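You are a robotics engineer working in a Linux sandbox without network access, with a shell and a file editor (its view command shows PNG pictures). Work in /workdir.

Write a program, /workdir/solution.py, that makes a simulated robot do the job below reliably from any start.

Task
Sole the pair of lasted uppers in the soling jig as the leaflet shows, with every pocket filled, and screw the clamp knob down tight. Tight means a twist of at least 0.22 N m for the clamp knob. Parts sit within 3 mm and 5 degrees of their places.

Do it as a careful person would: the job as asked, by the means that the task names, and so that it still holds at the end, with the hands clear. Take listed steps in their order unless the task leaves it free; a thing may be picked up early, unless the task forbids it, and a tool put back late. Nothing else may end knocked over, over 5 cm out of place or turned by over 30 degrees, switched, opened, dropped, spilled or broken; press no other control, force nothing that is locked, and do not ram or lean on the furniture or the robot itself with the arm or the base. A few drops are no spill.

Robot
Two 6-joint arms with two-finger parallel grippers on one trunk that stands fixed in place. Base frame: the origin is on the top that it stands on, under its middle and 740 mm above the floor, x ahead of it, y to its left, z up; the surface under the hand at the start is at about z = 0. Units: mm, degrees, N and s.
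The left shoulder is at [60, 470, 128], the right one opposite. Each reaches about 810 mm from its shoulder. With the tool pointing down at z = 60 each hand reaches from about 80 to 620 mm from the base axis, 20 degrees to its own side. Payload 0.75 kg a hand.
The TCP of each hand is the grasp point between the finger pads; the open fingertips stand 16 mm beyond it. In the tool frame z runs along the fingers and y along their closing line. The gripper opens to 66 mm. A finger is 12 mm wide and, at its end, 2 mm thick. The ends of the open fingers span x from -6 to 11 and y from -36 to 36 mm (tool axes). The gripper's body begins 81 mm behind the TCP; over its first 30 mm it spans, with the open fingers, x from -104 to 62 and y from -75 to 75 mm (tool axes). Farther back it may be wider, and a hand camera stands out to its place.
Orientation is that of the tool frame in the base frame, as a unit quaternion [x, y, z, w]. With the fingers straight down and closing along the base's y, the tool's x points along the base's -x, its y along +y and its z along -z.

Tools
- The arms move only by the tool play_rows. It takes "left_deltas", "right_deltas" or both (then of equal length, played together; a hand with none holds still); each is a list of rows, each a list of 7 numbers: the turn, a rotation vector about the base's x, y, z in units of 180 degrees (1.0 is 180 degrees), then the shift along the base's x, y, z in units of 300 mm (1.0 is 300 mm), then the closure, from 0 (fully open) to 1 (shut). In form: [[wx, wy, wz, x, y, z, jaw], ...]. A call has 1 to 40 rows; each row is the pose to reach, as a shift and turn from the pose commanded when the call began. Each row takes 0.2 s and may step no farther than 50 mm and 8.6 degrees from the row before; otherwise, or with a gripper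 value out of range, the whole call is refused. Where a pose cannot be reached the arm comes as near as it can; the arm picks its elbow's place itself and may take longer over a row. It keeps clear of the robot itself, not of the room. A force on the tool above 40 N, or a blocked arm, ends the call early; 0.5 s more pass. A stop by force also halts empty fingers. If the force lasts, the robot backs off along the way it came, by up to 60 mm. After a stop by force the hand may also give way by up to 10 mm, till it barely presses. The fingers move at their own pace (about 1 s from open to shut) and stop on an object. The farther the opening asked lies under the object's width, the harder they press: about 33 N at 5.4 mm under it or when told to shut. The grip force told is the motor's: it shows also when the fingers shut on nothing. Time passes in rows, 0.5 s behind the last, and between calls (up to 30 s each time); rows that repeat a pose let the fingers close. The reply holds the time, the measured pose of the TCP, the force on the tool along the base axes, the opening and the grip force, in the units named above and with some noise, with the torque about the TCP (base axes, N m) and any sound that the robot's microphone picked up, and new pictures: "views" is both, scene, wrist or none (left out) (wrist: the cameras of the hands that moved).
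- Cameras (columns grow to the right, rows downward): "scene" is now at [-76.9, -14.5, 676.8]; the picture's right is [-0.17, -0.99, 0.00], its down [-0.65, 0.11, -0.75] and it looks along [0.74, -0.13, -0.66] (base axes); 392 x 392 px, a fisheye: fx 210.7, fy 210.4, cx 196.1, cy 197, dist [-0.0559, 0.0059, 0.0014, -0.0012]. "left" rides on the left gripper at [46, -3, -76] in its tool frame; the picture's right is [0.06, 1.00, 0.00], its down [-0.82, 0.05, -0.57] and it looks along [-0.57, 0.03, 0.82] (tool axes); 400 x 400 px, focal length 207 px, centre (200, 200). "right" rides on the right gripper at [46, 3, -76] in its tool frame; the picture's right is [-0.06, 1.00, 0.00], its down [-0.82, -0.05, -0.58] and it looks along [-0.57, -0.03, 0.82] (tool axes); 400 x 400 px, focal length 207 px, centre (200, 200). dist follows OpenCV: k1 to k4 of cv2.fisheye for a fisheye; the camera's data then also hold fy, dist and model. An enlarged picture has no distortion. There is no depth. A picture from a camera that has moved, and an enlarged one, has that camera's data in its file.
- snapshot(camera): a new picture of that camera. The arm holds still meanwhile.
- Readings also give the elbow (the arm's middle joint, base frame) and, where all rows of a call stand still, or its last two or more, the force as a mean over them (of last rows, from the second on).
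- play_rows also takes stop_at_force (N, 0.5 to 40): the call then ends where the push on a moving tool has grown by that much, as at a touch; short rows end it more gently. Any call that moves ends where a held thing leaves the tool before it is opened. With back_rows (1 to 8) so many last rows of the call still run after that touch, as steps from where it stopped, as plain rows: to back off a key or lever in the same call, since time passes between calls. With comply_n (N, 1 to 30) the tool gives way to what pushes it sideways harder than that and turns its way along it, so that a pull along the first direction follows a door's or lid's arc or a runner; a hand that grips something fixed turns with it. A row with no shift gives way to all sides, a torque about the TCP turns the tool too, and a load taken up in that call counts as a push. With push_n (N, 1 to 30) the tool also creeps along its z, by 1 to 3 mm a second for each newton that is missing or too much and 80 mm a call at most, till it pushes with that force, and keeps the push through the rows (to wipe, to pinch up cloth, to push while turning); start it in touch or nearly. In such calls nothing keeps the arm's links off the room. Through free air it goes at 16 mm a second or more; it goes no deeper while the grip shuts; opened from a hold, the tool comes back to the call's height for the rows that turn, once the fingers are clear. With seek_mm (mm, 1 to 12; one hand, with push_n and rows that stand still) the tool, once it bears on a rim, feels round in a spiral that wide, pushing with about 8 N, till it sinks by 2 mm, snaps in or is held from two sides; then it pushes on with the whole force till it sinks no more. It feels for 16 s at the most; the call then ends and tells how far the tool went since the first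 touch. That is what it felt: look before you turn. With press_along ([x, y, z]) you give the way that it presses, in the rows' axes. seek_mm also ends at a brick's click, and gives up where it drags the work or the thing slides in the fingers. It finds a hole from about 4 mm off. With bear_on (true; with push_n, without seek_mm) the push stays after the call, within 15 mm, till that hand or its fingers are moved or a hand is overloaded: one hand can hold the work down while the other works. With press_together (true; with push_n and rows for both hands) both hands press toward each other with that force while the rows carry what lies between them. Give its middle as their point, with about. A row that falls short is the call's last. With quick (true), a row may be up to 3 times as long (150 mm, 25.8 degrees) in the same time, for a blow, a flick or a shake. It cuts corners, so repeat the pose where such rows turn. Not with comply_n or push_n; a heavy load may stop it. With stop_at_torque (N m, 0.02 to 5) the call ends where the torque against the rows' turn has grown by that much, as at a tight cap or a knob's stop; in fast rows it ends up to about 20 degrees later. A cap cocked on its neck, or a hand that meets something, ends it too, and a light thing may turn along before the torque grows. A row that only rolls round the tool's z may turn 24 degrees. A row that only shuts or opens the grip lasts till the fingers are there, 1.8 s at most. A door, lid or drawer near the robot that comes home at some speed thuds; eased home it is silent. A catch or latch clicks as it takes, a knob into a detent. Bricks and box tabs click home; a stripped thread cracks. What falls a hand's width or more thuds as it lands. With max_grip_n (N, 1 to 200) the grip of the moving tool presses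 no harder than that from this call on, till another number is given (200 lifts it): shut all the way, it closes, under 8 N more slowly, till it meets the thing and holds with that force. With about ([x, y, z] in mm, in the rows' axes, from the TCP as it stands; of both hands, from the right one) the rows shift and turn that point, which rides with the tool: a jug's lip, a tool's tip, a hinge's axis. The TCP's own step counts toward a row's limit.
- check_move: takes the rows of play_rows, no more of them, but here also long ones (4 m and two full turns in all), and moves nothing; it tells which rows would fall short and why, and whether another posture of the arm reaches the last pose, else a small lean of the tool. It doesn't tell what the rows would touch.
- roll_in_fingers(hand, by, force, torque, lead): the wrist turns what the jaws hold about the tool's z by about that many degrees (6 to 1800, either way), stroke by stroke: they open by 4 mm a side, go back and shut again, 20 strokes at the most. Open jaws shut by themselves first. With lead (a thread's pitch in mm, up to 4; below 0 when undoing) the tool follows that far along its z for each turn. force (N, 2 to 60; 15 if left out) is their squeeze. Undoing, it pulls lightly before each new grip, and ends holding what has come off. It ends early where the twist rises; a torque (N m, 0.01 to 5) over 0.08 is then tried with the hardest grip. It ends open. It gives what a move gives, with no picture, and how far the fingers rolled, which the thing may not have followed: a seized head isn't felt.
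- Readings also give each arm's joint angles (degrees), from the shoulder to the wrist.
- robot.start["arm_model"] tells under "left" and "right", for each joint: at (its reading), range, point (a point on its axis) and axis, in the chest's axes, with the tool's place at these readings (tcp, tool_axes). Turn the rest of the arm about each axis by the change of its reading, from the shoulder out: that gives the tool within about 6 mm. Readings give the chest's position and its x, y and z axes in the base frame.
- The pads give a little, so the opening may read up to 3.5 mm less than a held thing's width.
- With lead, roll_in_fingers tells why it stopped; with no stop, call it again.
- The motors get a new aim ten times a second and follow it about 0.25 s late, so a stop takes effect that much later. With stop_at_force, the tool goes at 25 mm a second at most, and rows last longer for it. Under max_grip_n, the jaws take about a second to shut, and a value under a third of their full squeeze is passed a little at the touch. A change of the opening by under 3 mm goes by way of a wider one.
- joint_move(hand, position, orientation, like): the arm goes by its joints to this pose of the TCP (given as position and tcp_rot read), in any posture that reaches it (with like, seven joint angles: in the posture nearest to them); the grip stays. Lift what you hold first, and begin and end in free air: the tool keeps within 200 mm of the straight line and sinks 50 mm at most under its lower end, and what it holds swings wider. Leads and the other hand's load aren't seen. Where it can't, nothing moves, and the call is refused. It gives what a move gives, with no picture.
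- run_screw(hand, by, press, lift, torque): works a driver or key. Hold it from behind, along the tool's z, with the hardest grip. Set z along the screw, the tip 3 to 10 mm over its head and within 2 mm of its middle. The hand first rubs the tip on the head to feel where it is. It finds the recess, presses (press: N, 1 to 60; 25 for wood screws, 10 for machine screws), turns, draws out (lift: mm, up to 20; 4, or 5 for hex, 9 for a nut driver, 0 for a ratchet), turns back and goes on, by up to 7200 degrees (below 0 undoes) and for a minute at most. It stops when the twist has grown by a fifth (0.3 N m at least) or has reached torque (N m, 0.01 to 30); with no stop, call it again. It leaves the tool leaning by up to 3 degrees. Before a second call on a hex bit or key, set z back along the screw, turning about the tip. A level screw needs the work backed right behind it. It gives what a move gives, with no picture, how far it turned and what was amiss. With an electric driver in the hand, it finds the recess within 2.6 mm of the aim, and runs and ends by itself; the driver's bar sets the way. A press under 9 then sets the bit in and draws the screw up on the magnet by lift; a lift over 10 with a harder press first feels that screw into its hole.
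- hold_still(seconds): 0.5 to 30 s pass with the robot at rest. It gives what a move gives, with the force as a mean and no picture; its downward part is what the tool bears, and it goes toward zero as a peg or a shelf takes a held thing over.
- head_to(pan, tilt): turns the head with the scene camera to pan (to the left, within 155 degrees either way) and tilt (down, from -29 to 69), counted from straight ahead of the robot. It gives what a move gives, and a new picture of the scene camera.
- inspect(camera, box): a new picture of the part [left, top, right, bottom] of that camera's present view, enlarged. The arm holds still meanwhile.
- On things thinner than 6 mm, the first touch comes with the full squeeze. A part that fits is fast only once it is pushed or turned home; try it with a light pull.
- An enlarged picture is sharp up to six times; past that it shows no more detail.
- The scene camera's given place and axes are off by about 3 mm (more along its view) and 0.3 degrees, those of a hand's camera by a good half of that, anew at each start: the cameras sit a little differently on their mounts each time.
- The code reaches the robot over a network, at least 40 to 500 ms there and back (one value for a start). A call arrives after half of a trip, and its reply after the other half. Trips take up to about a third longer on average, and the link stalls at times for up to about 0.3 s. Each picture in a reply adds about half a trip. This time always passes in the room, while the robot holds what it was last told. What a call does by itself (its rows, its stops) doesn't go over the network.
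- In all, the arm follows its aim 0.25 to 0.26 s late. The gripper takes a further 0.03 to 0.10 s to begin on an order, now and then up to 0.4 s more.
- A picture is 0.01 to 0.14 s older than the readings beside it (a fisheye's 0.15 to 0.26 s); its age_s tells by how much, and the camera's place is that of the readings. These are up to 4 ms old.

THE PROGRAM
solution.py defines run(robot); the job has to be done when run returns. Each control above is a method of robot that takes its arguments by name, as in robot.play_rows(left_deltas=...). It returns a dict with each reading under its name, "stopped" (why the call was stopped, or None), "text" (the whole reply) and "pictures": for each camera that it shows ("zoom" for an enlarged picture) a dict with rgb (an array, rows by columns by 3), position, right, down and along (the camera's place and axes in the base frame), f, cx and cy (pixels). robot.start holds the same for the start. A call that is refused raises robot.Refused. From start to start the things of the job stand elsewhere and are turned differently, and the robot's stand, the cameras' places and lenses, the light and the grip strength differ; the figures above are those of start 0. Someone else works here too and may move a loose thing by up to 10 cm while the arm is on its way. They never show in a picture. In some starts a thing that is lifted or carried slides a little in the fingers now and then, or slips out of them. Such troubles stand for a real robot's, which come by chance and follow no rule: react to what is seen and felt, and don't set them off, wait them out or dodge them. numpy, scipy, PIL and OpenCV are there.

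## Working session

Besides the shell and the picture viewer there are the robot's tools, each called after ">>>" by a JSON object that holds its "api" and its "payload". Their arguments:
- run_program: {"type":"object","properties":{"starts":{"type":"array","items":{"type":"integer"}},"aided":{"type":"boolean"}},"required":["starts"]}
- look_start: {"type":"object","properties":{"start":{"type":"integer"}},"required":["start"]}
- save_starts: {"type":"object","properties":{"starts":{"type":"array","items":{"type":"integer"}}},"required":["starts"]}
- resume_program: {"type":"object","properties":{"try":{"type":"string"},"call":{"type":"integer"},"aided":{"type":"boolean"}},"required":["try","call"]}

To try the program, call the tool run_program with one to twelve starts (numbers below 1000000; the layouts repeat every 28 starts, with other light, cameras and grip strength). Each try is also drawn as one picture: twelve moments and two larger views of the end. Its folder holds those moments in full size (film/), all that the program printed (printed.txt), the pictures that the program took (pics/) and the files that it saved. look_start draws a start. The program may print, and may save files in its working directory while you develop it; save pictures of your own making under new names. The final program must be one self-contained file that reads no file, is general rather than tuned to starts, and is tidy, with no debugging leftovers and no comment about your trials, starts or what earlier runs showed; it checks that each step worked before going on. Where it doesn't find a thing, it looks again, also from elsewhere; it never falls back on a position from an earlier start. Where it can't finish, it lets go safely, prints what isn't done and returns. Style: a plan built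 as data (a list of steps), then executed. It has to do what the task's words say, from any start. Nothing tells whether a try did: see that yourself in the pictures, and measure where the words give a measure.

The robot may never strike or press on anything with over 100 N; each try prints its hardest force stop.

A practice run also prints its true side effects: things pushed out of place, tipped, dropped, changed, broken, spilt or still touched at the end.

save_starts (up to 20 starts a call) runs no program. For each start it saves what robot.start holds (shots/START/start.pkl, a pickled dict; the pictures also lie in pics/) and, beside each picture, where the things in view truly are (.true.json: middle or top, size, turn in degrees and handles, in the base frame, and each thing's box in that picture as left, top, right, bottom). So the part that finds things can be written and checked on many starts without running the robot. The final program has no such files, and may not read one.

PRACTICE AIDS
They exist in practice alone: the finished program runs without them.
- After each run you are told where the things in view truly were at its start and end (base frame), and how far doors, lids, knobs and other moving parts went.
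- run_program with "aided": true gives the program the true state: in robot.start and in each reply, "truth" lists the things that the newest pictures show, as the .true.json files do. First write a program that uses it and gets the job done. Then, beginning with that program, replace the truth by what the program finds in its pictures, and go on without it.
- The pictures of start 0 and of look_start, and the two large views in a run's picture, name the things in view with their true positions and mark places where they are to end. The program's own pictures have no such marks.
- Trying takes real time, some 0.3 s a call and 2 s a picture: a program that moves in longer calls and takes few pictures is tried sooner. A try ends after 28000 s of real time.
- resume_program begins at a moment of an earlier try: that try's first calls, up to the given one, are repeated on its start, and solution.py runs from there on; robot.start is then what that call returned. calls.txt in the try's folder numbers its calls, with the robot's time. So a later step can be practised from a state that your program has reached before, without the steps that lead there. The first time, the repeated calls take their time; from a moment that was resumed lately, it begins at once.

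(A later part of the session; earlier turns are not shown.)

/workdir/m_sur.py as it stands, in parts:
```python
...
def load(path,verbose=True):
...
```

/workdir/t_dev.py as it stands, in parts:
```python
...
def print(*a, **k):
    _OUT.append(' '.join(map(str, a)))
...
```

```bash
cd /workdir && sed -n '/== clamp knob/,/== tightening/p' runs/047_start22/out.txt | cut -c1-220; sed -n '/== clamp knob/,/== tightening/p' runs/040_start58/out.txt | cut -c1-220;  sed -n '/== clamp knob/,/== tightening/p' runs/045_start87/out.txt | cut -c1-220
```

```text
== clamp knob call 518 t 1353
  choice clamp knob 19 [259. 236.] left cost 3.4 w 36 lean 12 
  L278 amp knob 19:0.69/46 sur 1.8 arm [-0.4 -0.5 -0.1] own [-0.7 -0.   0.   0.   0.  -0.6]
  L279 amp knob 19:0.69/46 sur 1.8 arm [-0.4 -0.5 -0.1] own [-0.7 -0.   0.   0.   0.  -0.6]
  L280 amp knob 19:0.69/46 sur 1.8 arm [-0.4 -0.5 -0.1] own [-0.7 -0.   0.   0.   0.  -0.6]
  L281 amp knob 19:0.77/68 sur 1.7 arm [-0.3 -0.2 -0. ] own [-0.3 -0.3  0.1 -0.  -0.   0.8]
  gap 0.0 -> 35.5 19.5N z 22.5 F [-0.89  2.41  5.77]
  L282 amp knob 19:0.50/79 jig:0.66/200 sur 4.5 arm [-0.4 -1.5 -0.4] own [-0.5 -0.  -1.  -0.  -0.  -0. ]
  L283 amp knob 19:0.50/79 jig:0.66/200 sur 4.5 arm [-0.4 -1.5 -0.4] own [-0.5  0.  -1.  -0.  -0.  -0. ]
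  L284 amp knob 19:0.50/79 jig:0.66/200 sur 4.5 arm [-0.4 -1.5 -0.4] own [-0.5  0.  -1.  -0.  -0.  -0. ]
   astray [0. 0. 0.]
  L285 amp knob 19:0.70/79 jig:0.62/166 sur 1.6 arm [-0.2 -0.1  0.2] own [-0.  0.  0. -0. -0. -0.]
  L286 amp knob 19:0.70/79 jig:0.62/166 sur 1.6 arm [-0.2 -0.1  0.2] own [-0.  0.  0. -0. -0. -0.]
  L287 amp knob 19:0.70/79 jig:0.62/166 sur 1.6 arm [-0.2 -0.1  0.2] own [-0.  0.  0. -0. -0. -0.]
  L288 amp knob 19:0.74/79 jig:0.65/169 sur 3.0 arm [-0.1 -0.6 -0.2] own [ 0.  -0.   0.2 -0.  -0.  -0. ]
   miss [-0.   0.5  4.7 -0.4  1.   0.1] proud 5.0 stop 1.5 [-5.1  5.5 -7.5] like 
  L289 amp knob 19:0.62/79 jig:0.63/165 sur 2.5 arm [-0.3 -0.4 -0. ] own [-0.1  0.   0.1 -0.  -0.  -0. ]
  L290 amp knob 19:0.62/79 jig:0.63/165 sur 2.5 arm [-0.3 -0.4 -0. ] own [-0.1  0.   0.1 -0.  -0.  -0. ]
  L291 amp knob 19:0.62/79 jig:0.63/165 sur 2.5 arm [-0.3 -0.4 -0. ] own [-0.1  0.   0.1 -0.  -0.  -0. ]
  L292 amp knob 19:0.73/79 jig:0.65/168 sur 2.0 arm [-0.1  0.3 -0.1] own [ 0.3 -0.1 -0.1 -0.  -0.  -0. ]
   miss [-0.2  0.6  3.2 -0.3  0.7  0. ] proud 3.5 stop 1.3 [-5.7  8.5 -6. ] like 
  gap 40.5 -> 40.7 0.0N z 170.6 F [-0.66  1.33 -3.19]
  L293 amp knob 19:0.78/61 sur 2.9 arm [-0.1 -0.5 -0.1] own [-0.3  0.2  2.4 -0.9 -2.   0.1]
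   rests [-0.3  0.2  2.4 -0.9 -2.   0.1] 3.1
== tightening call 540 t 1430
== clamp knob call 464 t 916
  choice clamp knob 19 [192.  -3.] right cost 2.9 w 36 lean 6 
  L182 amp knob 19:0.82/50 sur 1.4 arm [-0.   0.4  0.3] own [-1.  -0.1  0.   0.  -0.  -0.5]
  L183 amp knob 19:0.70/68 sur 0.4 arm [-0.  0.  0.] own [ 0.2 -0.1  0.   0.  -0.   0.8]
  L184 amp knob 19:0.70/68 sur 0.4 arm [-0.  0.  0.] own [ 0.2 -0.1  0.   0.  -0.   0.8]
  L185 amp knob 19:0.70/68 sur 0.4 arm [-0.  0.  0.] own [ 0.2 -0.1  0.   0.  -0.   0.8]
  gap 0.0 -> 34.9 33.3N z 23.7 F [0.87 0.48 5.93]
  L186 amp knob 19:0.66/77 jig:0.62/189 sur 2.2 arm [-0.1 -0.3 -0.2] own [-1.6 -0.2  1.5  0.  -0.1 -0. ]
  L187 amp knob 19:0.66/77 jig:0.62/189 sur 2.2 arm [-0.1 -0.3 -0.2] own [-1.6 -0.2  1.5  0.  -0.1 -0. ]
  L188 amp knob 19:0.66/77 jig:0.62/189 sur 2.2 arm [-0.1 -0.3 -0.2] own [-1.6 -0.2  1.5  0.  -0.1 -0. ]
  L189 amp knob 19:0.66/77 jig:0.64/195 sur 2.2 arm [-0.3  0.1  0.2] own [-0.2 -0.   0.3  0.  -0.1  0. ]
  L190 amp knob 19:0.66/77 jig:0.64/194 sur 2.2 arm [-0.3  0.1  0.2] own [-0.2 -0.   0.3  0.  -0.1  0. ]
  L191 amp knob 19:0.66/77 jig:0.64/194 sur 2.2 arm [-0.3  0.1  0.2] own [-0.2 -0.   0.3  0.  -0.1  0. ]
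  L192 amp knob 19:0.62/77 jig:0.65/197 sur 1.5 arm [-0.  -0.1  0. ] own [-0.2  0.1  0.3  0.  -0.1  0. ]
  L193 amp knob 19:0.62/77 jig:0.65/197 sur 1.5 arm [-0.  -0.1  0. ] own [-0.2  0.1  0.3  0.  -0.1  0. ]
  L194 amp knob 19:0.62/77 jig:0.65/197 sur 1.5 arm [-0.  -0.1  0. ] own [-0.2  0.1  0.3  0.  -0.1  0. ]
   miss [-0.1  0.3  5.3 -0.2 -1.4  0.2] proud 5.7 stop -0.1 [-0.2  1.5 -3.5] like 
  L195 amp knob 19:0.66/77 jig:0.65/199 sur 1.1 arm [-0.  -0.1  0. ] own [-0.1 -0.1  0.2 -0.  -0.1  0. ]
  L196 amp knob 19:0.66/77 jig:0.65/199 sur 1.1 arm [-0.  -0.1  0. ] own [-0.1 -0.1  0.2 -0.  -0.1  0. ]
  L197 amp knob 19:0.66/77 jig:0.65/199 sur 1.1 arm [-0.  -0.1  0. ] own [-0.1 -0.1  0.2 -0.  -0.1  0. ]
  L198 amp knob 19:0.63/76 jig:0.67/192 sur 1.1 arm [-0.1 -0.   0. ] own [-0.2  0.1  0.3  0.  -0.1  0. ]
  L199 amp knob 19:0.63/76 jig:0.67/192 sur 1.1 arm [-0.1 -0.   0. ] own [-0.2  0.1  0.3  0.  -0.1  0. ]
  L200 amp knob 19:0.63/76 jig:0.67/192 sur 1.1 arm [-0.1 -0.   0. ] own [-0.2  0.1  0.3  0.  -0.1  0. ]
   miss [-1.8  0.5  7.6  0.  -1.   0.1] proud 8.0 stop -0.5 [ -8.9 -11.5  -6.9] like 
  L201 amp knob 19:0.67/76 jig:0.66/200 sur 1.1 arm [ 0.   0.  -0.1] own [-0.1 -0.1  0.2  0.  -0.1  0. ]
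  L202 amp knob 19:0.67/76 jig:0.66/200 sur 1.1 arm [ 0.   0.  -0.1] own [-0.1 -0.1  0.2  0.  -0.1  0. ]
  L203 amp knob 19:0.67/76 jig:0.66/200 sur 1.1 arm [ 0.   0.  -0.1] own [-0.1 -0.1  0.2  0.  -0.1  0. ]
  L204 amp knob 19:0.68/76 jig:0.64/197 sur 1.5 arm [-0.2 -0.2  0.2] own [-0.  -0.   0.1  0.  -0.1  0. ]
  L205 amp knob 19:0.68/76 jig:0.64/197 sur 1.5 arm [-0.2 -0.2  0.2] own [-0.  -0.   0.1  0.  -0.1  0. ]
  L206 amp knob 19:0.68/76 jig:0.64/197 sur 1.5 arm [-0.2 -0.2  0.2] own [-0.  -0.   0.1  0.  -0.1  0. ]
   miss [-3.7 -0.7  9.9 -0.  -1.6 -0.1] proud 10.4 stop -1.0 [ -9.2 -11.6  -7.2] like 
  L207 amp knob 19:0.67/76 jig:0.65/200 sur 1.4 arm [ 0.2 -0.  -0. ] own [-0.1 -0.1  0.1  0.  -0.1  0. ]
  L208 amp knob 19:0.67/76 jig:0.65/200 sur 1.4 arm [ 0.2 -0.  -0. ] own [-0.1 -0.1  0.1  0.  -0.1  0. ]
  L209 amp knob 19:0.67/76 jig:0.65/200 sur 1.4 arm [ 0.2 -0.  -0. ] own [-0.1 -0.1  0.1  0.  -0.1  0. ]
  L210 amp knob 19:0.68/76 jig:0.66/192 sur 2.0 arm [-0.3  0.1 -0. ] own [-0.1  0.1  0.1  0.  -0.1  0. ]
  L211 amp knob 19:0.68/76 jig:0.66/192 sur 2.0 arm [-0.3  0.1 -0. ] own [-0.1  0.1  0.1  0.  -0.1  0. ]
  L212 amp knob 19:0.68/76 jig:0.66/192 sur 2.0 arm [-0.3  0.1 -0. ] own [-0.1  0.1  0.1  0.  -0.1  0. ]
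   miss [ 1.9 -0.4  5.4  0.1 -0.7 -0. ] proud 5.7 stop -1.2 [ -7.9 -10.7  -7.4] like 
  L213 amp knob 19:0.68/76 jig:0.66/199 sur 0.9 arm [ 0.  0. -0.] own [-0.  -0.1  0.1  0.  -0.1  0. ]
  L214 amp knob 19:0.68/76 jig:0.66/199 sur 0.9 arm [ 0.  0. -0.] own [-0.  -0.1  0.1  0.  -0.1  0. ]
  L215 amp knob 19:0.68/76 jig:0.66/199 sur 0.9 arm [ 0.  0. -0.] own [-0.  -0.1  0.1  0.  -0.1  0. ]
  L216 amp knob 19:0.67/76 jig:0.66/191 sur 1.2 arm [ 0.  -0.2  0.1] own [-0.   0.  -0.1  0.  -0.1  0. ]
  L217 amp knob 19:0.67/76 jig:0.66/191 sur 1.2 arm [ 0.  -0.2  0.1] own [-0.   0.  -0.1  0.  -0.1  0. ]
  L218 amp knob 19:0.67/76 jig:0.66/191 sur 1.2 arm [ 0.  -0.2  0.1] own [-0.   0.  -0.1  0.  -0.1  0. ]
   miss [ 1.4  0.1  0.4  0.1 -0.7  0. ] proud 0.6 stop -1.4 [-5.5 -5.8 -8.4] like 
  gap 40.5 -> 40.8 0.0N z 174.2 F [6.14 9.01 2.3 ]
  L219 amp knob 19:0.68/44 sur 1.2 arm [-0.   0.1 -0.1] own [ 0.1  0.1 -0.6 -0.1  0.9  0.2]
  L220 amp knob 19:0.68/44 sur 1.2 arm [-0.   0.1 -0.1] own [ 0.1  0.1 -0.6 -0.1  0.9  0.2]
  L221 amp knob 19:0.68/44 sur 1.2 arm [-0.   0.1 -0.1] own [ 0.1  0.1 -0.6 -0.1  0.9  0.2]
   rests [ 0.1  0.1 -0.6 -0.1  0.9  0.2] -0.3
== tightening call 500 t 1074
== clamp knob call 415 t 976
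  choice clamp knob 19 [206. 194.] left cost 3.6 w 36 lean 12 
  L183 amp knob 19:0.76/51 sur 0.3 arm [-0. -0. -0.] own [-0.8  0.5 -0.   0.  -0.   0.5]
  L184 amp knob 19:0.67/68 sur 0.4 arm [0.  0.  0.1] own [-0.2 -0.   0.   0.  -0.   0. ]
  L185 amp knob 19:0.67/68 sur 0.4 arm [0.  0.  0.1] own [-0.2 -0.   0.   0.  -0.  -0. ]
  L186 amp knob 19:0.67/68 sur 0.4 arm [0.  0.  0.1] own [-0.2 -0.   0.   0.  -0.  -0. ]
  gap 0.0 -> 34.7 33.0N z 21.8 F [ 0.04 -3.22  6.99]
  L187 amp knob 19:0.61/76 jig:0.68/190 sur 3.2 arm [-0.  -1.  -0.4] own [-0.5 -0.   0.2 -0.  -0.   0. ]
  L188 amp knob 19:0.61/76 jig:0.68/190 sur 3.2 arm [-0.  -1.  -0.4] own [-0.4 -0.   0.2 -0.  -0.   0. ]
  L189 amp knob 19:0.61/76 jig:0.68/190 sur 3.2 arm [-0.  -1.  -0.4] own [-0.4 -0.   0.2 -0.  -0.   0. ]
   astray [0. 0. 0.]
  L190 amp knob 19:0.59/76 jig:0.66/178 sur 2.0 arm [ 0.  -0.3  0.1] own [ 0.1 -0.  -0.1 -0.  -0.   0. ]
  L191 amp knob 19:0.59/76 jig:0.66/178 sur 1.9 arm [ 0.  -0.3  0.1] own [ 0. -0. -0.  0. -0.  0.]
  L192 amp knob 19:0.59/76 jig:0.66/178 sur 1.9 arm [ 0.  -0.3  0.1] own [ 0. -0. -0.  0. -0.  0.]
  L193 amp knob 19:0.60/76 jig:0.66/179 sur 1.4 arm [ 0.  -0.2  0. ] own [-0.1 -0.   0.1 -0.  -0.   0. ]
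  L194 amp knob 19:0.60/76 jig:0.66/178 sur 1.4 arm [ 0.  -0.2  0. ] own [-0.1 -0.   0.1 -0.  -0.   0. ]
  L195 amp knob 19:0.60/76 jig:0.66/178 sur 1.4 arm [ 0.  -0.2  0. ] own [-0.1 -0.   0.1 -0.  -0.   0. ]
   miss [-1.1  2.5 11.1  0.2 -1.6  0.1] proud 11.6 stop 3.9 [-8.3 13.4 -7.9] like 
  L196 amp knob 19:0.63/76 jig:0.67/179 sur 0.9 arm [ 0.   0.1 -0. ] own [-0.1  0.   0.2 -0.  -0.   0. ]
  L197 amp knob 19:0.63/76 jig:0.67/179 sur 0.9 arm [ 0.   0.1 -0. ] own [-0.1  0.   0.2 -0.  -0.   0. ]
  L198 amp knob 19:0.63/76 jig:0.67/179 sur 0.9 arm [ 0.   0.1 -0. ] own [-0.1  0.   0.2 -0.  -0.   0. ]
  L199 amp knob 19:0.62/76 jig:0.66/182 sur 1.8 arm [ 0.  -0.3 -0.1] own [-0.2  0.1  0.3 -0.  -0.   0. ]
  L200 amp knob 19:0.62/76 jig:0.66/181 sur 1.8 arm [ 0.  -0.3 -0.1] own [-0.2  0.1  0.3 -0.  -0.   0. ]
  L201 amp knob 19:0.62/76 jig:0.66/181 sur 1.8 arm [ 0.  -0.3 -0.1] own [-0.2  0.1  0.3 -0.  -0.   0. ]
   miss [ 0.7  0.2  3.8 -0.  -0.8 -0. ] proud 4.0 stop 3.7 [-4.9  8.5 -7.8] like 
  L202 amp knob 19:0.61/76 jig:0.67/178 sur 1.3 arm [ 0.  -0.2  0.1] own [-0.1 -0.   0.1 -0.  -0.   0. ]
  L203 amp knob 19:0.61/76 jig:0.67/178 sur 1.3 arm [ 0.  -0.2  0.1] own [-0.1 -0.   0.1 -0.  -0.   0. ]
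  L204 amp knob 19:0.61/76 jig:0.67/178 sur 1.3 arm [ 0.  -0.2  0.1] own [-0.1 -0.   0.1 -0.  -0.   0. ]
  L205 amp knob 19:0.63/76 jig:0.67/179 sur 1.4 arm [-0.2  0.  -0.2] own [-0.1 -0.1  0.2  0.  -0.   0. ]
  L206 amp knob 19:0.63/76 jig:0.67/179 sur 1.4 arm [-0.2  0.  -0.2] own [-0.1 -0.1  0.2  0.  -0.   0. ]
  L207 amp knob 19:0.63/76 jig:0.67/179 sur 1.4 arm [-0.2  0.  -0.2] own [-0.1 -0.1  0.2  0.  -0.   0. ]
   miss [-1.  -0.   7.   0.  -1.1 -0.2] proud 7.3 stop 3.4 [-6.1 10.  -7. ] like 
  L208 amp knob 19:0.60/76 jig:0.67/182 sur 2.0 arm [ 0.2 -0.4 -0.1] own [-0.2  0.   0.2  0.  -0.   0. ]
  L209 amp knob 19:0.61/75 jig:0.66/182 sur 2.0 arm [ 0.2 -0.4 -0.1] own [-0.2  0.   0.2  0.  -0.   0. ]
  L210 amp knob 19:0.61/75 jig:0.66/182 sur 2.0 arm [ 0.2 -0.4 -0.1] own [-0.2  0.   0.2  0.  -0.   0. ]
  L211 amp knob 19:0.60/76 jig:0.67/179 sur 1.5 arm [-0.2 -0.1  0. ] own [ 0.3  0.  -0.2 -0.  -0.1  0. ]
  L212 amp knob 19:0.60/76 jig:0.67/179 sur 1.5 arm [-0.2 -0.1  0. ] own [ 0.3  0.  -0.2 -0.  -0.1  0. ]
  L213 amp knob 19:0.60/76 jig:0.67/179 sur 1.5 arm [-0.2 -0.1  0. ] own [ 0.3  0.  -0.2 -0.  -0.1  0. ]
   miss [ 1.2  0.8  2.5 -0.2 -0.7  0.2] proud 2.7 stop 3.0 [-6.4  8.4 -6.8] like 
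  gap 40.5 -> 41.2 0.1N z 176.6 F [-5.97  8.78 -5.09]
  L214 amp knob 19:0.65/43 sur 1.9 arm [-0.  -0.6 -0.1] own [-0.   0.1 -0.1  0.1  1.1  0.1]
  L215 amp knob 19:0.65/43 sur 1.9 arm [-0.  -0.6 -0.1] own [-0.   0.1 -0.1  0.2  1.1  0.1]
  L216 amp knob 19:0.65/43 sur 1.9 arm [-0.  -0.6 -0.1] own [-0.   0.1 -0.1  0.2  1.1  0.1]
   rests [-0.   0.1 -0.1  0.1  1.1  0.1] 0.2
== tightening call 445 t 1111
```

```bash
cd /workdir && for d in runs/046_* runs/047_* runs/045_*; do echo "-- $d: $(tail -1 $d/calls.txt)"; cut -c1-170 $d/printed.txt | grep -v '^END' | head -8; done
```

```text
-- runs/046_start20: 526 1366.8 s play_rows
right outsole: the right outsole is not where it should be
-- runs/046_start21: 510 1481.9 s play_rows
-- runs/046_start22: 961 2656.8 s play_rows
right outsole: the move ended early: stopped in row 10 (right hand): the held thing left the tool; the commanded pose is now the measured one
left inner pad: the cushion pad does not go into its place
left inner pad: the cushion pad does not go into its place
right outer pad: the move ended early: the arm fell short
left upper: the move ended early: the arm fell short
clamp knob: the clamp knob is not where it should be
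clamp knob: the clamp knob is not where it should be
clamp knob: no clamp knob is in sight
-- runs/046_start23: 530 1608.3 s play_rows
-- runs/046_start24: 588 1513.0 s play_rows
left outsole: the left outsole is not where it should be
press bar: the fingers do not get down round the press bar
-- runs/046_start25: 584 1635.5 s play_rows
-- runs/046_start26: 545 1601.0 s play_rows
tightening: the fingers did not close well on the knob
-- runs/046_start27: 608 1560.9 s play_rows
right arch shank: the arch shank does not go into its place
-- runs/046_start93: 557 1439.7 s play_rows
left outsole: the left outsole is not where it should be
-- runs/046_start94: 685 1609.4 s play_rows
right cap: the press cap is not where it should be
-- runs/046_start95: 600 1533.0 s play_rows
right heel pad: the cushion pad has swung in the fingers
-- runs/046_start96: 530 1344.8 s play_rows
right upper: the lasted right upper is not where it should be
-- runs/047_start22: 639 1872.6 s play_rows
left outsole: the move ended early: stopped in row 4 (left hand): the held thing left the tool; the commanded pose is now the measured one
left arch shank: the arch shank has swung in the fingers
-- runs/047_start26: 710 1894.7 s play_rows
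right heel light: the heel light does not go into its place
left heel pad: the cushion pad is not where it should be
right inner pad: the cushion pad does not go into its place
right upper: the move ended early: stopped in row 10 (right hand): the held thing left the tool; the commanded pose is now the measured one
press bar: the move ended early: stopped in row 9 (right hand): the held thing left the tool; the commanded pose is now the measured one
-- runs/047_start27: 595 1436.2 s play_rows
left outer pad: the fingers did not close on the cushion pad
-- runs/045_start65: 551 1453.5 s play_rows
left outsole: the left outsole is not where it should be
-- runs/045_start69: 774 1788.9 s play_rows
left outsole: the left outsole is not where it should be
left midsole: the move ended early: the arm fell short
-- runs/045_start72: 553 1468.5 s play_rows
right arch shank: the arch shank has swung in the fingers
-- runs/045_start84: 541 1436.0 s play_rows
right midsole: the right midsole is not where it should be
-- runs/045_start85: 634 1927.7 s play_rows
right arch shank: the arch shank is not where it should be
right arch shank: no grip fitted the arch shank where it lay
left inner pad: the fingers did not close on the cushion pad
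-- runs/045_start86: 579 1539.2 s play_rows
left inner pad: the cushion pad is not where it should be
right outer pad: the move ended early: the arm fell short
-- runs/045_start87: 550 1588.2 s play_rows
-- runs/045_start88: 601 1628.0 s play_rows
right outsole: the right outsole is not where it should be
clamp knob: the clamp knob is not where it should be
tightening: the clamp knob is not where it should be
tightening: the clamp knob is not where it should be
-- runs/045_start89: 592 1524.7 s play_rows
left inner pad: the cushion pad does not go into its place
left inner pad: the move ended early: stopped in row 1 (left hand): the force on the tool passed its limit at 50 N (the readings are from after the stop); the commanded p
-- runs/045_start90: 520 1363.2 s play_rows
-- runs/045_start91: 549 1425.5 s play_rows
-- runs/045_start92: 526 1354.7 s play_rows
```

```bash
cd /workdir && grep -B6 -A3 'fell short' runs/047_*/out.txt runs/045_*/out.txt runs/041_*/out.txt runs/040_*/out.txt | cut -c1-330 | head -80
```

```text
runs/045_start69/out.txt-   rests [-0.4 -0.4  0.2 -0.5  0.1 -0. ] 0.5
runs/045_start69/out.txt-== left midsole call 85 t 220
runs/045_start69/out.txt-  choice left midsole 2 [140. 329.] left cost 4.9 w 58 lean 20 RELAY
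runs/045_start69/out.txt-  L30 t midsole 2:0.94/324 sur 0.6 arm [-0.2  0.1  0.1] own [ 1.8 -0.3 -0.   0.   0.  -0. ]
runs/045_start69/out.txt-  L31 t midsole 2:0.79/409 sur 2.2 arm [-0.1 -0.1 -0.9] own [ 0.6  0.  -0.1  0.   0.  -0.1]
runs/045_start69/out.txt-  SHORT ["left hand out of reach, approached as far as the arm can: row 4 (row 4: the arm would meet the robot's body; short by 5.0 mm and 0.0 degrees)"]
runs/045_start69/out.txt:left midsole: the move ended early: the arm fell short
runs/045_start69/out.txt-  found: missing [] raised []
runs/045_start69/out.txt-== left midsole call 193 t 283
runs/045_start69/out.txt-  L32 t midsole 2:0.92/316 sur 0.6 arm [-0.  0.  0.] own [ 0.3 -0.4  1.   2.8  0.2 -0.1]
--
runs/045_start86/out.txt-   touch -1.9 [-3.5 -4.5  4.6]
runs/045_start86/out.txt-== right outer pad call 300 t 636
runs/045_start86/out.txt-  choice cushion pad 12 [ 180. -420.] right cost 5.5 w 18 lean 12 
runs/045_start86/out.txt-  L109 hion pad 12:0.83/40 sur 0.6 arm [0.  0.  0.4] own [-0.3  0.1  0.  -0.   0.   0.4]
runs/045_start86/out.txt-  L110 hion pad 12:0.91/54 sur 0.5 arm [ 0.  -0.  -0.3] own [ 0.1 -0.  -0.   0.  -0.  -0.5]
runs/045_start86/out.txt-  SHORT ["right hand out of reach, approached as far as the arm can: row 1 (row 1: the arm would meet the robot's body; short by 3.0 mm and 0.0 degrees)"]
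runs/045_start86/out.txt:right outer pad: the move ended early: the arm fell short
runs/045_start86/out.txt-  found: missing [] raised []
runs/045_start86/out.txt-== right outer pad call 319 t 651
runs/045_start86/out.txt-  L111 t midsole 3:0.72/434 sur 3.9 arm [-0.2 -0.   0.4] own [ 0.1 -0.1 -0.  -0.  -0.   0.2]
--
runs/040_start29/out.txt-   tw 206.6 lag 0.2 0.12 gap 0.2
runs/040_start29/out.txt-   tw 209.4 lag 0.4 -0.00 gap 0.2
runs/040_start29/out.txt-   tw 212.6 lag 0.2 0.01 gap 0.2
runs/040_start29/out.txt-   stroke 213 0.01 [-0.4 -0.4 29.5] 145.0
runs/040_start29/out.txt-  gap 47.5 -> 47.9 0.0N z 182.0 F [-1.84 -2.06  0.25]
runs/040_start29/out.txt-  SHORT ['right hand out of reach, approached as far as the arm can: row 1 (row 1: the arm is stretched; short by 11.0 mm and 0.0 degrees)']
runs/040_start29/out.txt:tightening: the move ended early: the arm fell short
runs/040_start29/out.txt-  found: missing [] raised []
runs/040_start29/out.txt-== tightening call 659 t 1486
runs/040_start29/out.txt-  wrench right 0.0
--
runs/040_start30/out.txt-   touch -1.6 [-2.  -2.6  5.6]
runs/040_start30/out.txt-== right outer pad call 281 t 633
runs/040_start30/out.txt-  choice cushion pad 12 [ 177. -425.] right cost 5.8 w 18 lean 12 
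runs/040_start30/out.txt-  L98 hion pad 12:0.94/36 sur 0.4 arm [0.  0.  0.2] own [ 0.4  1.1  0.  -0.   0.   0. ]
runs/040_start30/out.txt-  L99 hion pad 12:0.93/56 sur 0.8 arm [ 0.1 -0.  -0.1] own [ 0.5  0.1 -0.  -0.  -0.  -5.1]
runs/040_start30/out.txt-  SHORT ["right hand out of reach, approached as far as the arm can: row 2 (row 2: the arm would meet the robot's body; short by 4.0 mm and 2.0 degrees)"]
runs/040_start30/out.txt:right outer pad: the move ended early: the arm fell short
runs/040_start30/out.txt-  found: missing [] raised []
runs/040_start30/out.txt-== right outer pad call 297 t 649
runs/040_start30/out.txt-  examined cushion pad 12 [ 177.  -425.2    0. ] 1 tilt 0.0 [1.   1.   0.1  0.05 0.05 1.  ]
--
runs/040_start30/out.txt-   touch -1.8 [-8.3 -7.7  3. ]
runs/040_start30/out.txt-== right inner pad call 320 t 712
runs/040_start30/out.txt-  choice cushion pad 12 [ 177. -425.] right cost 4.8 w 18 lean 12 
runs/040_start30/out.txt-  L107 hion pad 12:0.97/36 sur 0.3 arm [ 0.  -0.   0.1] own [ 0.2  0.8  0.  -0.   0.  -0.1]
runs/040_start30/out.txt-  L108 hion pad 12:0.92/54 sur 0.9 arm [ 0.1 -0.  -0.1] own [ 0.8  0.2 -0.  -0.  -0.  -0.4]
runs/040_start30/out.txt-  SHORT ["right hand out of reach, approached as far as the arm can: row 3 (row 3: the arm would meet the robot's body; short by 3.0 mm and 0.0 degrees)"]
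runs/040_start30/out.txt:right inner pad: the move ended early: the arm fell short
runs/040_start30/out.txt-  found: missing [] raised []
runs/040_start30/out.txt-== right inner pad call 337 t 729
runs/040_start30/out.txt-  examined cushion pad 12 [ 176.9 -425.3    0. ] -4 tilt 0.0 [1.   1.   0.1  0.05 0.05 1.  ]
--
runs/040_start41/out.txt-   rests [ 0.1 -0.6  0.  -0.1 -0.5  0.4] 0.7
runs/040_start41/out.txt-== left midsole call 85 t 208
runs/040_start41/out.txt-  choice left midsole 2 [145. 329.] left cost 4.9 w 58 lean 20 RELAY
runs/040_start41/out.txt-  L34 t midsole 2:0.91/348 sur 1.7 arm [-1.2  0.5 -0.6] own [-4.2 -2.7  0.   0.  -0.   0. ]
runs/040_start41/out.txt-  L35 t midsole 2:0.84/463 sur 1.7 arm [ 0.2  0.1 -0.7] own [-0.4 -0.4 -0.1  0.   0.   0.1]
runs/040_start41/out.txt-  SHORT ["left hand out of reach, approached as far as the arm can: row 2 (row 2: the arm would meet the robot's body; short by 3.0 mm and 0.0 degrees)"]
runs/040_start41/out.txt:left midsole: the move ended early: the arm fell short
runs/040_start41/out.txt-  found: missing [] raised []
runs/040_start41/out.txt-== left midsole call 188 t 269
runs/040_start41/out.txt-  L36 t midsole 2:0.91/317 sur 0.7 arm [ 0.1 -0.2 -0. ] own [-1.  -1.9 -0.4  2.7 -0.2 -0. ]
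```

```bash
cd /workdir && cat x_sunk.py x_near.py | head -70; cat explib.py | head -40; python - <<'E'
import json,glob
f=sorted(glob.glob('shots/*/pics/*scene*.true.json')+glob.glob('shots/*/*.true.json'))[0]; d=json.load(open(f)); print(f, type(d)); print(json.dumps(d)[:1500])
E
ls runs/046_start22; sed -n '/== clamp knob/,$p' runs/045_start88/out.txt | grep -v ' tw ' | cut -c1-200 | head -90
```

```text
def _run(robot):
    job = Job(robot)
    for step in PLAN[:5]: job.carry_out(step)
    old_flush, old_insert = Job.feels_flush, Job.insert
    todo = {}
    def insert(self, part, choice, step):
        mode = todo.pop(step.name, None)
        if mode == 'beside':
            arm, base = choice.arm, self.placed[step.base]
            goal = lambda h: shift(z=h) @ base.pose() @ shift(7.5, 0) @ step.seat @ turn('z', choice.place_turn) @ inv(part.local())
            self.travel(arm, goal(40)); self.observe(arm, [part, base]); arm.go(goal(17), 8); self.observe(arm, [part, base]); arm.come_down(goal(10.5), 1.5)
            arm.set_gap(part.width + 5); part.known = False; part.parent = None
            raise Trouble('test: left beside')
        old_insert(self, part, choice, step)
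        if mode == 'lost':
            part.known = False; part.parent = None
            raise Trouble('test: lost in the pocket')
        if mode == 'kept': raise Trouble('test: kept')
    Job.insert = insert
    for name, mode in (('left arch shank', 'lost'), ('right heel light', 'lost'), ('left outer pad', 'lost'), ('left inner pad', 'kept'), ('right heel pad', 'lost'), ('right outer pad', 'beside'), ('right arch shank', 'beside')):
        todo[name] = mode
        job.carry_out(next(s for s in PLAN if s.name == name))
    job.clear_hands()
def _barred(self, T, gap, slant):
    post = self.shoulder[:2]
    descent = [self.solve(shift(*((3 - slant * max(0, z - 15)) * unit(post - T[:2, 3])), z) @ T) for z in (75, 45, 15, -3)]
    if any(joints is None for joints in descent):
        return 'N'
    path = [*np.linspace(self.joints, descent[0], 7)[1:], *descent[1:]]
    answer = self.robot.check_move(**self._rows([joints - self._lag(joints) for joints in path], closure_for(gap)))
    m = re.search(r'fall short: row ([\d, ]*[6-9]).*?short by ([\d.]+)', answer['text'])
    return '-' if not m else m.group(1).replace(', ', '') + '/' + m.group(2)[:-2]
def _run(robot):
    job = Job(robot); arm = job.arms[0]
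    for a in job.arms: a.jump(job.rest(a))
    job.scene.jig.put(flat(410, -20, 0, 0), lying(1, 1))
    ground = job.scene.ground()
    for kind, x, y, yaw in ((LIGHT, 142.3, 387.3, 33), (LIGHT, 142.3, 387.3, 0), (LIGHT, 160, 440, 20), (PAD, 148, 440, 0), (PAD, 155, 420, 0), (SHANK, 100, 365, 70), (CAP, 165, 430, 60)):
        T = flat(x, y, 0, yaw)
        found = stations(product([arm], grasps(kind)), ground, kind, T)
        print(kind.name, x, y, yaw, 'r', norm(T[:2, 3] - arm.shoulder[:2]).round(), len(found))
        n = 0
        for c in found:
            z = c.tool[:3, 2]; lean = np.degrees(np.arccos(-z[2])); radial = unit(T[:2, 3] - arm.shoulder[:2])
            if -z[:2] @ radial < 0.3: continue
            n += 1
            if n > 14: break
            print('  cost %.1f w %.0f lean %.0f out %.2f cam-in %.2f' % (c.cost, c.grasp.width, lean, -z[:2] @ radial, -c.tool[:2, 0] @ radial), [_barred(arm, c.tool, c.grasp.width + 12, s) for s in (0.7, 1.5)])
import numpy as np, pickle, time
from scipy.spatial.transform import Rotation as Rot
DOWN = np.diag([-1.,1.,-1.])
def Rz(d): return Rot.from_euler('z',d,degrees=True).as_matrix()
def Ry(d): return Rot.from_euler('y',d,degrees=True).as_matrix()
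def Rx(d): return Rot.from_euler('x',d,degrees=True).as_matrix()
class X:
    def __init__(s,robot):
        s.r=robot; s.last=robot.start; s.log=[]
        s.cmd={h:(np.array(s.last[h+'_position']),Rot.from_quat(s.last[h+'_tcp_rot']).as_matrix()) for h in('left','right')}
        s.jaw={'left':0,'right':0}
    def rec(s,tag,r,**k):
        s.last=r; d=dict(r); d['tag']=tag; d['cmd']=dict(s.cmd); d.update(k); s.log.append(d); return r
    def jm(s,h,p,R,tag='jm'):
        r=s.r.joint_move(hand=h,position=[float(v) for v in p],orientation=Rot.from_matrix(R).as_quat().tolist())
        s.cmd[h]=(np.array(p,float),R); return s.rec(tag,r)
    def mv(s,h,p,R=None,jaw=None,step=40,hold=0,tag='mv',**k):
        p0,R0=s.cmd[h]; R=R0 if R is None else R
        if jaw is not None: s.jaw[h]=jaw
        d=np.array(p,float)-p0; w=Rot.from_matrix(R@R0.T).as_rotvec(degrees=True)
        n=int(max(1,np.ceil(np.linalg.norm(d)/step),np.ceil(np.linalg.norm(w)/8)))
        rows=[[*(w*i/n/180),*(d*i/n/300),s.jaw[h]] for i in range(1,n+1)]
        rows+=[rows[-1]]*hold
        r=s.r.play_rows(**{h+'_deltas':[[float(v) for v in x] for x in rows]},**k)
        s.cmd[h]=(np.array(p,float),R); return s.rec(tag,r)
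    def snap(s,c,tag='snap'): return s.rec(tag,s.r.snapshot(camera=c))
    def zoom(s,c,box,tag='zoom'): return s.rec(tag,s.r.inspect(camera=c,box=[int(b) for b in box]),cam=c,box=box)
    def save(s): pickle.dump(s.log,open('log.pkl','wb'))
def proj(c,P):
    d=np.atleast_2d(P)-c['position']; q=d@np.array([c['right'],c['down'],c['along']]).T
    if c.get('model')=='fisheye':
        r=np.hypot(q[:,0],q[:,1]); t=np.arctan2(r,q[:,2]); k=c['dist']
        td=t*(1+k[0]*t**2+k[1]*t**4+k[2]*t**6+k[3]*t**8)
        return np.c_[c['cx']+c['f']*td*q[:,0]/r,c['cy']+c['fy']*td*q[:,1]/r]
    return np.c_[c['cx']+c['f']*q[:,0]/q[:,2],c['cy']+c['f']*q[:,1]/q[:,2]]
shots/0/pics/000_scene.true.json <class 'dict'>
{"time_s": 0.0, "things": [{"name": "left outsole", "centre": [169.0, 303.0, 5.0], "size": [159.0, 61.0, 9.0], "yaw": -84.0, "tilt": 0, "foot_top_z": [0.0, 9.0], "box": [70, 293, 116, 321]}, {"name": "left midsole", "centre": [506.0, 463.0, 11.0], "size": [159.0, 60.0, 23.0], "yaw": 36.0, "tilt": 0, "foot_top_z": [0.0, 23.0], "box": [61, 225, 78, 250]}, {"name": "lasted left upper", "centre": [311.0, 294.0, 41.0], "size": [151.0, 51.0, 82.0], "yaw": 77.0, "tilt": 0, "foot_top_z": [0.0, 82.0], "box": [80, 261, 115, 283]}, {"name": "cushion pad", "centre": [191.0, -60.0, 5.0], "size": [18.0, 18.0, 10.0], "yaw": -138.0, "tilt": 0, "foot_top_z": [0.0, 10.0]}, {"name": "cushion pad", "centre": [321.0, 474.0, 5.0], "size": [18.0, 18.0, 10.0], "yaw": -79.0, "tilt": 0, "foot_top_z": [0.0, 10.0]}, {"name": "heel light", "centre": [445.0, 204.0, 5.0], "size": [18.0, 26.0, 10.0], "yaw": 13.0, "tilt": 0, "foot_top_z": [0.0, 10.0]}, {"name": "arch shank", "centre": [292.0, 429.0, 5.0], "size": [34.0, 14.0, 10.0], "yaw": 92.0, "tilt": 0, "foot_top_z": [0.0, 10.0], "box": [63, 274, 72, 282]},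 {"name": "press cap", "centre": [174.0, 69.0, 9.0], "size": [49.0, 28.0, 18.0], "yaw": -106.0, "tilt": 0, "foot_top_z": [0.0, 18.0], "box": [148, 299, 164, 310]}, {"name": "right outsole", "centre": [348.0, -154.0, 5.0], "size": [160.0, 61.0, 9.0], "yaw": 8.0, "tilt": 0, "foot_top_z": [0.0, 9.0], "box": [200, 238, 224, 273]}, {"name": "right midsole", "centre": [381.0, -260.0, 11.0], "size": [159.0, 60
calls.txt
film.png
printed.txt
solution.py
== clamp knob call 432 t 996
  choice clamp knob 19 [132. 336.] left cost 3.0 w 36 lean 6 
  L201 amp knob 19:0.56/50 sur 1.9 arm [ 0.2 -0.1  0.7] own [-1.1  0.6  0.   0.   0.  -0.5]
  L202 amp knob 19:0.56/50 sur 1.9 arm [ 0.2 -0.1  0.7] own [-1.1  0.6  0.   0.   0.  -0.5]
  L203 amp knob 19:0.56/50 sur 1.9 arm [ 0.2 -0.1  0.7] own [-1.1  0.6  0.   0.   0.  -0.5]
  L204 amp knob 19:0.63/69 sur 1.4 arm [-0.1 -0.2  0.4] own [ 0.   0.5  0.1 -0.  -0.  -0.2]
  L205 amp knob 19:0.63/69 sur 1.4 arm [-0.1 -0.2  0.4] own [ 0.   0.5  0.1 -0.  -0.  -0.2]
  L206 amp knob 19:0.63/69 sur 1.4 arm [-0.1 -0.2  0.4] own [ 0.   0.5  0.1 -0.  -0.  -0.2]
  gap 0.0 -> 35.8 32.8N z 20.3 F [ 1.23 -4.17  6.46]
  L207 amp knob 19:0.50/81 jig:0.58/71 sur 5.8 arm [-1.6  0.6 -0.5] own [-1.8  0.3  0.7 -0.  -0.1 -0. ]
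  L208 amp knob 19:0.50/81 jig:0.59/71 sur 5.8 arm [-1.6  0.6 -0.5] own [-1.8  0.3  0.7 -0.  -0.1 -0. ]
  L209 amp knob 19:0.50/81 jig:0.59/71 sur 5.8 arm [-1.6  0.6 -0.5] own [-1.8  0.3  0.7 -0.  -0.1 -0. ]
   astray [0. 0. 0.]
  L210 amp knob 19:0.52/81 jig:0.60/69 sur 2.2 arm [-0.4  0.1 -0.1] own [ 0.  -0.1 -0.  -0.  -0.1 -0. ]
  L211 amp knob 19:0.52/81 jig:0.60/69 sur 2.2 arm [-0.4  0.1 -0.1] own [ 0.  -0.1 -0.1 -0.  -0.1 -0. ]
  L212 amp knob 19:0.52/81 jig:0.60/69 sur 2.2 arm [-0.4  0.1 -0.1] own [ 0.  -0.1 -0.1 -0.  -0.1 -0. ]
  L213 amp knob 19:0.46/81 jig:0.54/63 sur 2.6 arm [-0.5  0.2 -0.1] own [ 0.1  0.1 -0.1  0.  -0.1 -0. ]
  L214 amp knob 19:0.46/81 jig:0.54/63 sur 2.6 arm [-0.5  0.2 -0.1] own [ 0.1  0.1 -0.1  0.  -0.1 -0. ]
  L215 amp knob 19:0.46/81 jig:0.54/63 sur 2.6 arm [-0.5  0.2 -0.1] own [ 0.1  0.1 -0.1  0.  -0.1 -0. ]
   miss [-0.6 -0.7  5.3  0.8  0.2 -0.1] proud 5.5 stop 2.3 [-5.5  9.  -7.4] like 
  L216 amp knob 19:0.54/81 jig:0.64/70 sur 1.2 arm [-0.1  0.1  0. ] own [-0.1 -0.   0.1 -0.  -0.1 -0. ]
  L217 amp knob 19:0.54/81 jig:0.64/70 sur 1.2 arm [-0.1  0.1  0. ] own [-0.1 -0.   0.1 -0.  -0.1 -0. ]
  L218 amp knob 19:0.54/81 jig:0.64/70 sur 1.2 arm [-0.1  0.1  0. ] own [-0.1 -0.   0.1 -0.  -0.1 -0. ]
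  L219 amp knob 19:0.30/81 jig:0.56/69 sur 1.8 arm [-0.2  0.1 -0.1] own [ 0.4  0.3 -0.1  0.   0.1  0. ]
  L220 amp knob 19:0.30/81 jig:0.56/69 sur 1.8 arm [-0.2  0.1 -0.1] own [ 0.4  0.3 -0.1  0.   0.1  0. ]
  L221 amp knob 19:0.30/81 jig:0.56/69 sur 1.8 arm [-0.2  0.1 -0.1] own [ 0.4  0.3 -0.1  0.   0.1  0. ]
clamp knob: the clamp knob is not where it should be
  gap 44.5 -> 44.5 0.0N z 17.7 F [ 1.2  -1.7   6.46]
  found: missing [] raised []
== clamp knob call 464 t 1097
  choice clamp knob 19 [281. 205.] left cost 2.6 w 36 lean 6 
  L222 amp knob 19:0.67/50 sur 2.8 arm [-0.6  0.8 -0.2] own [ 0.2 -0.7  0.  -0.   0.   4.1]
  L223 amp knob 19:0.67/50 sur 2.8 arm [-0.6  0.8 -0.2] own [ 0.2 -0.7  0.  -0.   0.   4.1]
  L224 amp knob 19:0.67/50 sur 2.8 arm [-0.6  0.8 -0.2] own [ 0.2 -0.7  0.  -0.   0.   4.1]
  L225 amp knob 19:0.64/68 sur 0.7 arm [-0.1  0.   0.1] own [ 0.1  0.6  0.  -0.   0.  -0.5]
  L226 amp knob 19:0.64/68 sur 0.7 arm [-0.1  0.   0.1] own [ 0.1  0.6  0.  -0.   0.  -0.5]
  L227 amp knob 19:0.64/68 sur 0.7 arm [-0.1  0.   0.1] own [ 0.1  0.6  0.  -0.   0.  -0.5]
  gap 0.0 -> 35.7 33.1N z 23.6 F [ 1.98 -1.41  7.28]
  L228 amp knob 19:0.63/78 jig:0.71/186 sur 3.6 arm [-0.9 -0.1 -0.2] own [-3.3  0.3  1.1  0.  -0.1 -0. ]
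  L229 amp knob 19:0.63/78 jig:0.71/186 sur 3.6 arm [-0.9 -0.1 -0.2] own [-3.3  0.3  1.1  0.  -0.1 -0. ]
  L230 amp knob 19:0.63/78 jig:0.71/186 sur 3.6 arm [-0.9 -0.1 -0.2] own [-3.3  0.3  1.1  0.  -0.1 -0. ]
   astray [0. 0. 0.]
  L231 amp knob 19:0.63/78 jig:0.72/191 sur 2.0 arm [-0.2  0.2 -0.1] own [-0.1 -0.   0.2  0.  -0.1 -0. ]
  L232 amp knob 19:0.63/78 jig:0.72/191 sur 2.0 arm [-0.2  0.2 -0.1] own [-0.1 -0.   0.2  0.  -0.1 -0. ]
  L233 amp knob 19:0.63/78 jig:0.72/191 sur 2.0 arm [-0.2  0.2 -0.1] own [-0.1 -0.   0.2  0.  -0.1 -0. ]
  L234 amp knob 19:0.60/78 jig:0.72/177 sur 2.3 arm [-0.2  0.   0.2] own [-0.5 -0.   0.3  0.   0.  -0. ]
  L235 amp knob 19:0.60/78 jig:0.72/177 sur 2.3 arm [-0.2  0.   0.2] own [-0.5 -0.   0.3  0.   0.  -0. ]
  L236 amp knob 19:0.60/78 jig:0.72/177 sur 2.3 arm [-0.2  0.   0.2] own [-0.5 -0.   0.3  0.   0.  -0. ]
   miss [ 0.8  0.2 -0.2 -0.3 -1.1 -0. ] proud 0.2 stop 0.7 [ 0.1  0.1 -7.2] like 
  gap 40.5 -> 40.4 0.0N z 171.7 F [-1.83  2.37 -5.04]
  L237 amp knob 19:0.62/45 sur 1.9 arm [-0.3 -0.  -0.4] own [-0.   0.  -0.2  0.2  1.2 -0.2]
  L238 amp knob 19:0.62/45 sur 1.9 arm [-0.3 -0.  -0.4] own [-0.   0.  -0.2  0.2  1.2 -0.2]
  L239 amp knob 19:0.62/45 sur 1.9 arm [-0.3 -0.  -0.4] own [-0.   0.  -0.2  0.2  1.2 -0.2]
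   rests [-0.   0.  -0.2  0.2  1.2 -0.2] 0.1
== tightening call 482 t 1156
  wrench left 0.0
  L240 amp knob 19:0.66/66 sur 4.1 arm [ 0.2 -1.1 -0.5] own [ 0.3 -0.2 -0.3  0.   0.   0. ]
  L241 amp knob 19:0.66/66 sur 4.1 arm [ 0.2 -1.1 -0.5] own [ 0.3 -0.2 -0.3  0.   0.   0. ]
  L242 amp knob 19:0.66/66 sur 4.1 arm [ 0.2 -1.1 -0.5] own [ 0.3 -0.2 -0.3  0.   0.   0. ]
  L243 ress bar 18:0.56/192 sur 2.9 arm [ 0.2 -0.   0. ] own [-0.1  0.  -0.   0.   0.  -0.1]
   bar -0.5 [-40.8   0.2 125. ]
  gap 0.0 -> 34.7 33.2N z 170.3 F [ 10.96 -18.85   5.25]
   stroke 299 0.09 [-0.1  0.5 25.8] 144.5
  gap 47.5 -> 47.7 0.0N z 170.6 F [ 0.38  0.62 -4.91]
  L244 amp knob 19:0.59/73 sur 2.9 arm [-0.1 -0.2 -0. ] own [-0.   0.   0.2  0.   0.  -0. ]
  L245 amp knob 19:0.59/73 sur 2.9 arm [-0.1 -0.2 -0. ] own [-0.   0.   0.2  0.   0.  -0. ]
  L246 amp knob 19:0.59/73 sur 2.9 arm [-0.1 -0.2 -0. ] own [-0.   0.   0.2  0.   0.  -0. ]
  L247 ress bar 18:0.59/200 sur 3.3 arm [ 0.1 -0.1  0. ] own [-0.2  0.3 -0.   0.   0.  -0.1]
   bar -0.7 [-41.1  -0.1 125. ]
  gap 0.0 -> 34.6 33.3N z 170.0 F [ 11.17 -19.87   5.37]
   stroke 300 0.08 [ 0.2  0.9 25.8] 143.7
  gap 47.5 -> 47.9 0.0N z 169.7 F [-0.55  1.22 -6.71]
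  L248 amp knob 19:0.19/73 sur 2.2 arm [ 0.   0.1 -0. ] own [-0.   0.  -0.1  0.   0.   0. ]
  L249 amp knob 19:0.19/73 sur 2.2 arm [ 0.   0.1 -0. ] own [-0.   0.  -0.1  0.   0.   0. ]
  L250 amp knob 19:0.19/73 sur 2.2 arm [ 0.   0.1 -0. ] own [-0.   0.  -0.1  0.   0.   0. ]
tightening: the clamp knob is not where it should be
  found: missing [] raised []
== tightening call 511 t 1274
  wrench left 0.0
  L251 amp knob 19:0.71/69 sur 3.2 arm [ 0.1  0.4 -0. ] own [-0.   0.   0.1  0.   0.  -0. ]
  L252 amp knob 19:0.71/69 sur 3.2 arm [ 0.1  0.4 -0. ] own [-0.   0.   0.1  0.   0.  -0. ]
  L253 amp knob 19:0.71/69 sur 3.2 arm [ 0.1  0.4 -0. ] own [-0.   0.   0.1  0.   0.  -0. ]
  L254 ress bar 18:0.56/190 sur 4.0 arm [ 0.1 -0.1  0.2] own [ 0.4  0.1 -0.   0.   0.   0.2]
   bar -0.4 [-41.1   0.2 125. ]
  gap 0.0 -> 34.9 33.3N z 168.4 F [  8.01 -15.15   3.75]
   stroke 299 0.1 [ 0.1  0.5 24.7] 143.0
  gap 47.5 -> 47.9 0.1N z 167.7 F [ 2.38 -4.72 -2.81]
  L255 amp knob 19:0.66/73 sur 3.9 arm [-0.4 -0.  -0.2] own [-0.   0.  -0.2  0.   0.   0. ]
  L256 amp knob 19:0.66/73 sur 3.8 arm [-0.3 -0.  -0.2] own [-0.   0.  -0.2  0.   0.   0. ]
  L257 amp knob 19:0.66/73 sur 3.8 arm [-0.3 -0.  -0.2] own [-0.   0.  -0.2  0.   0.   0. ]
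```

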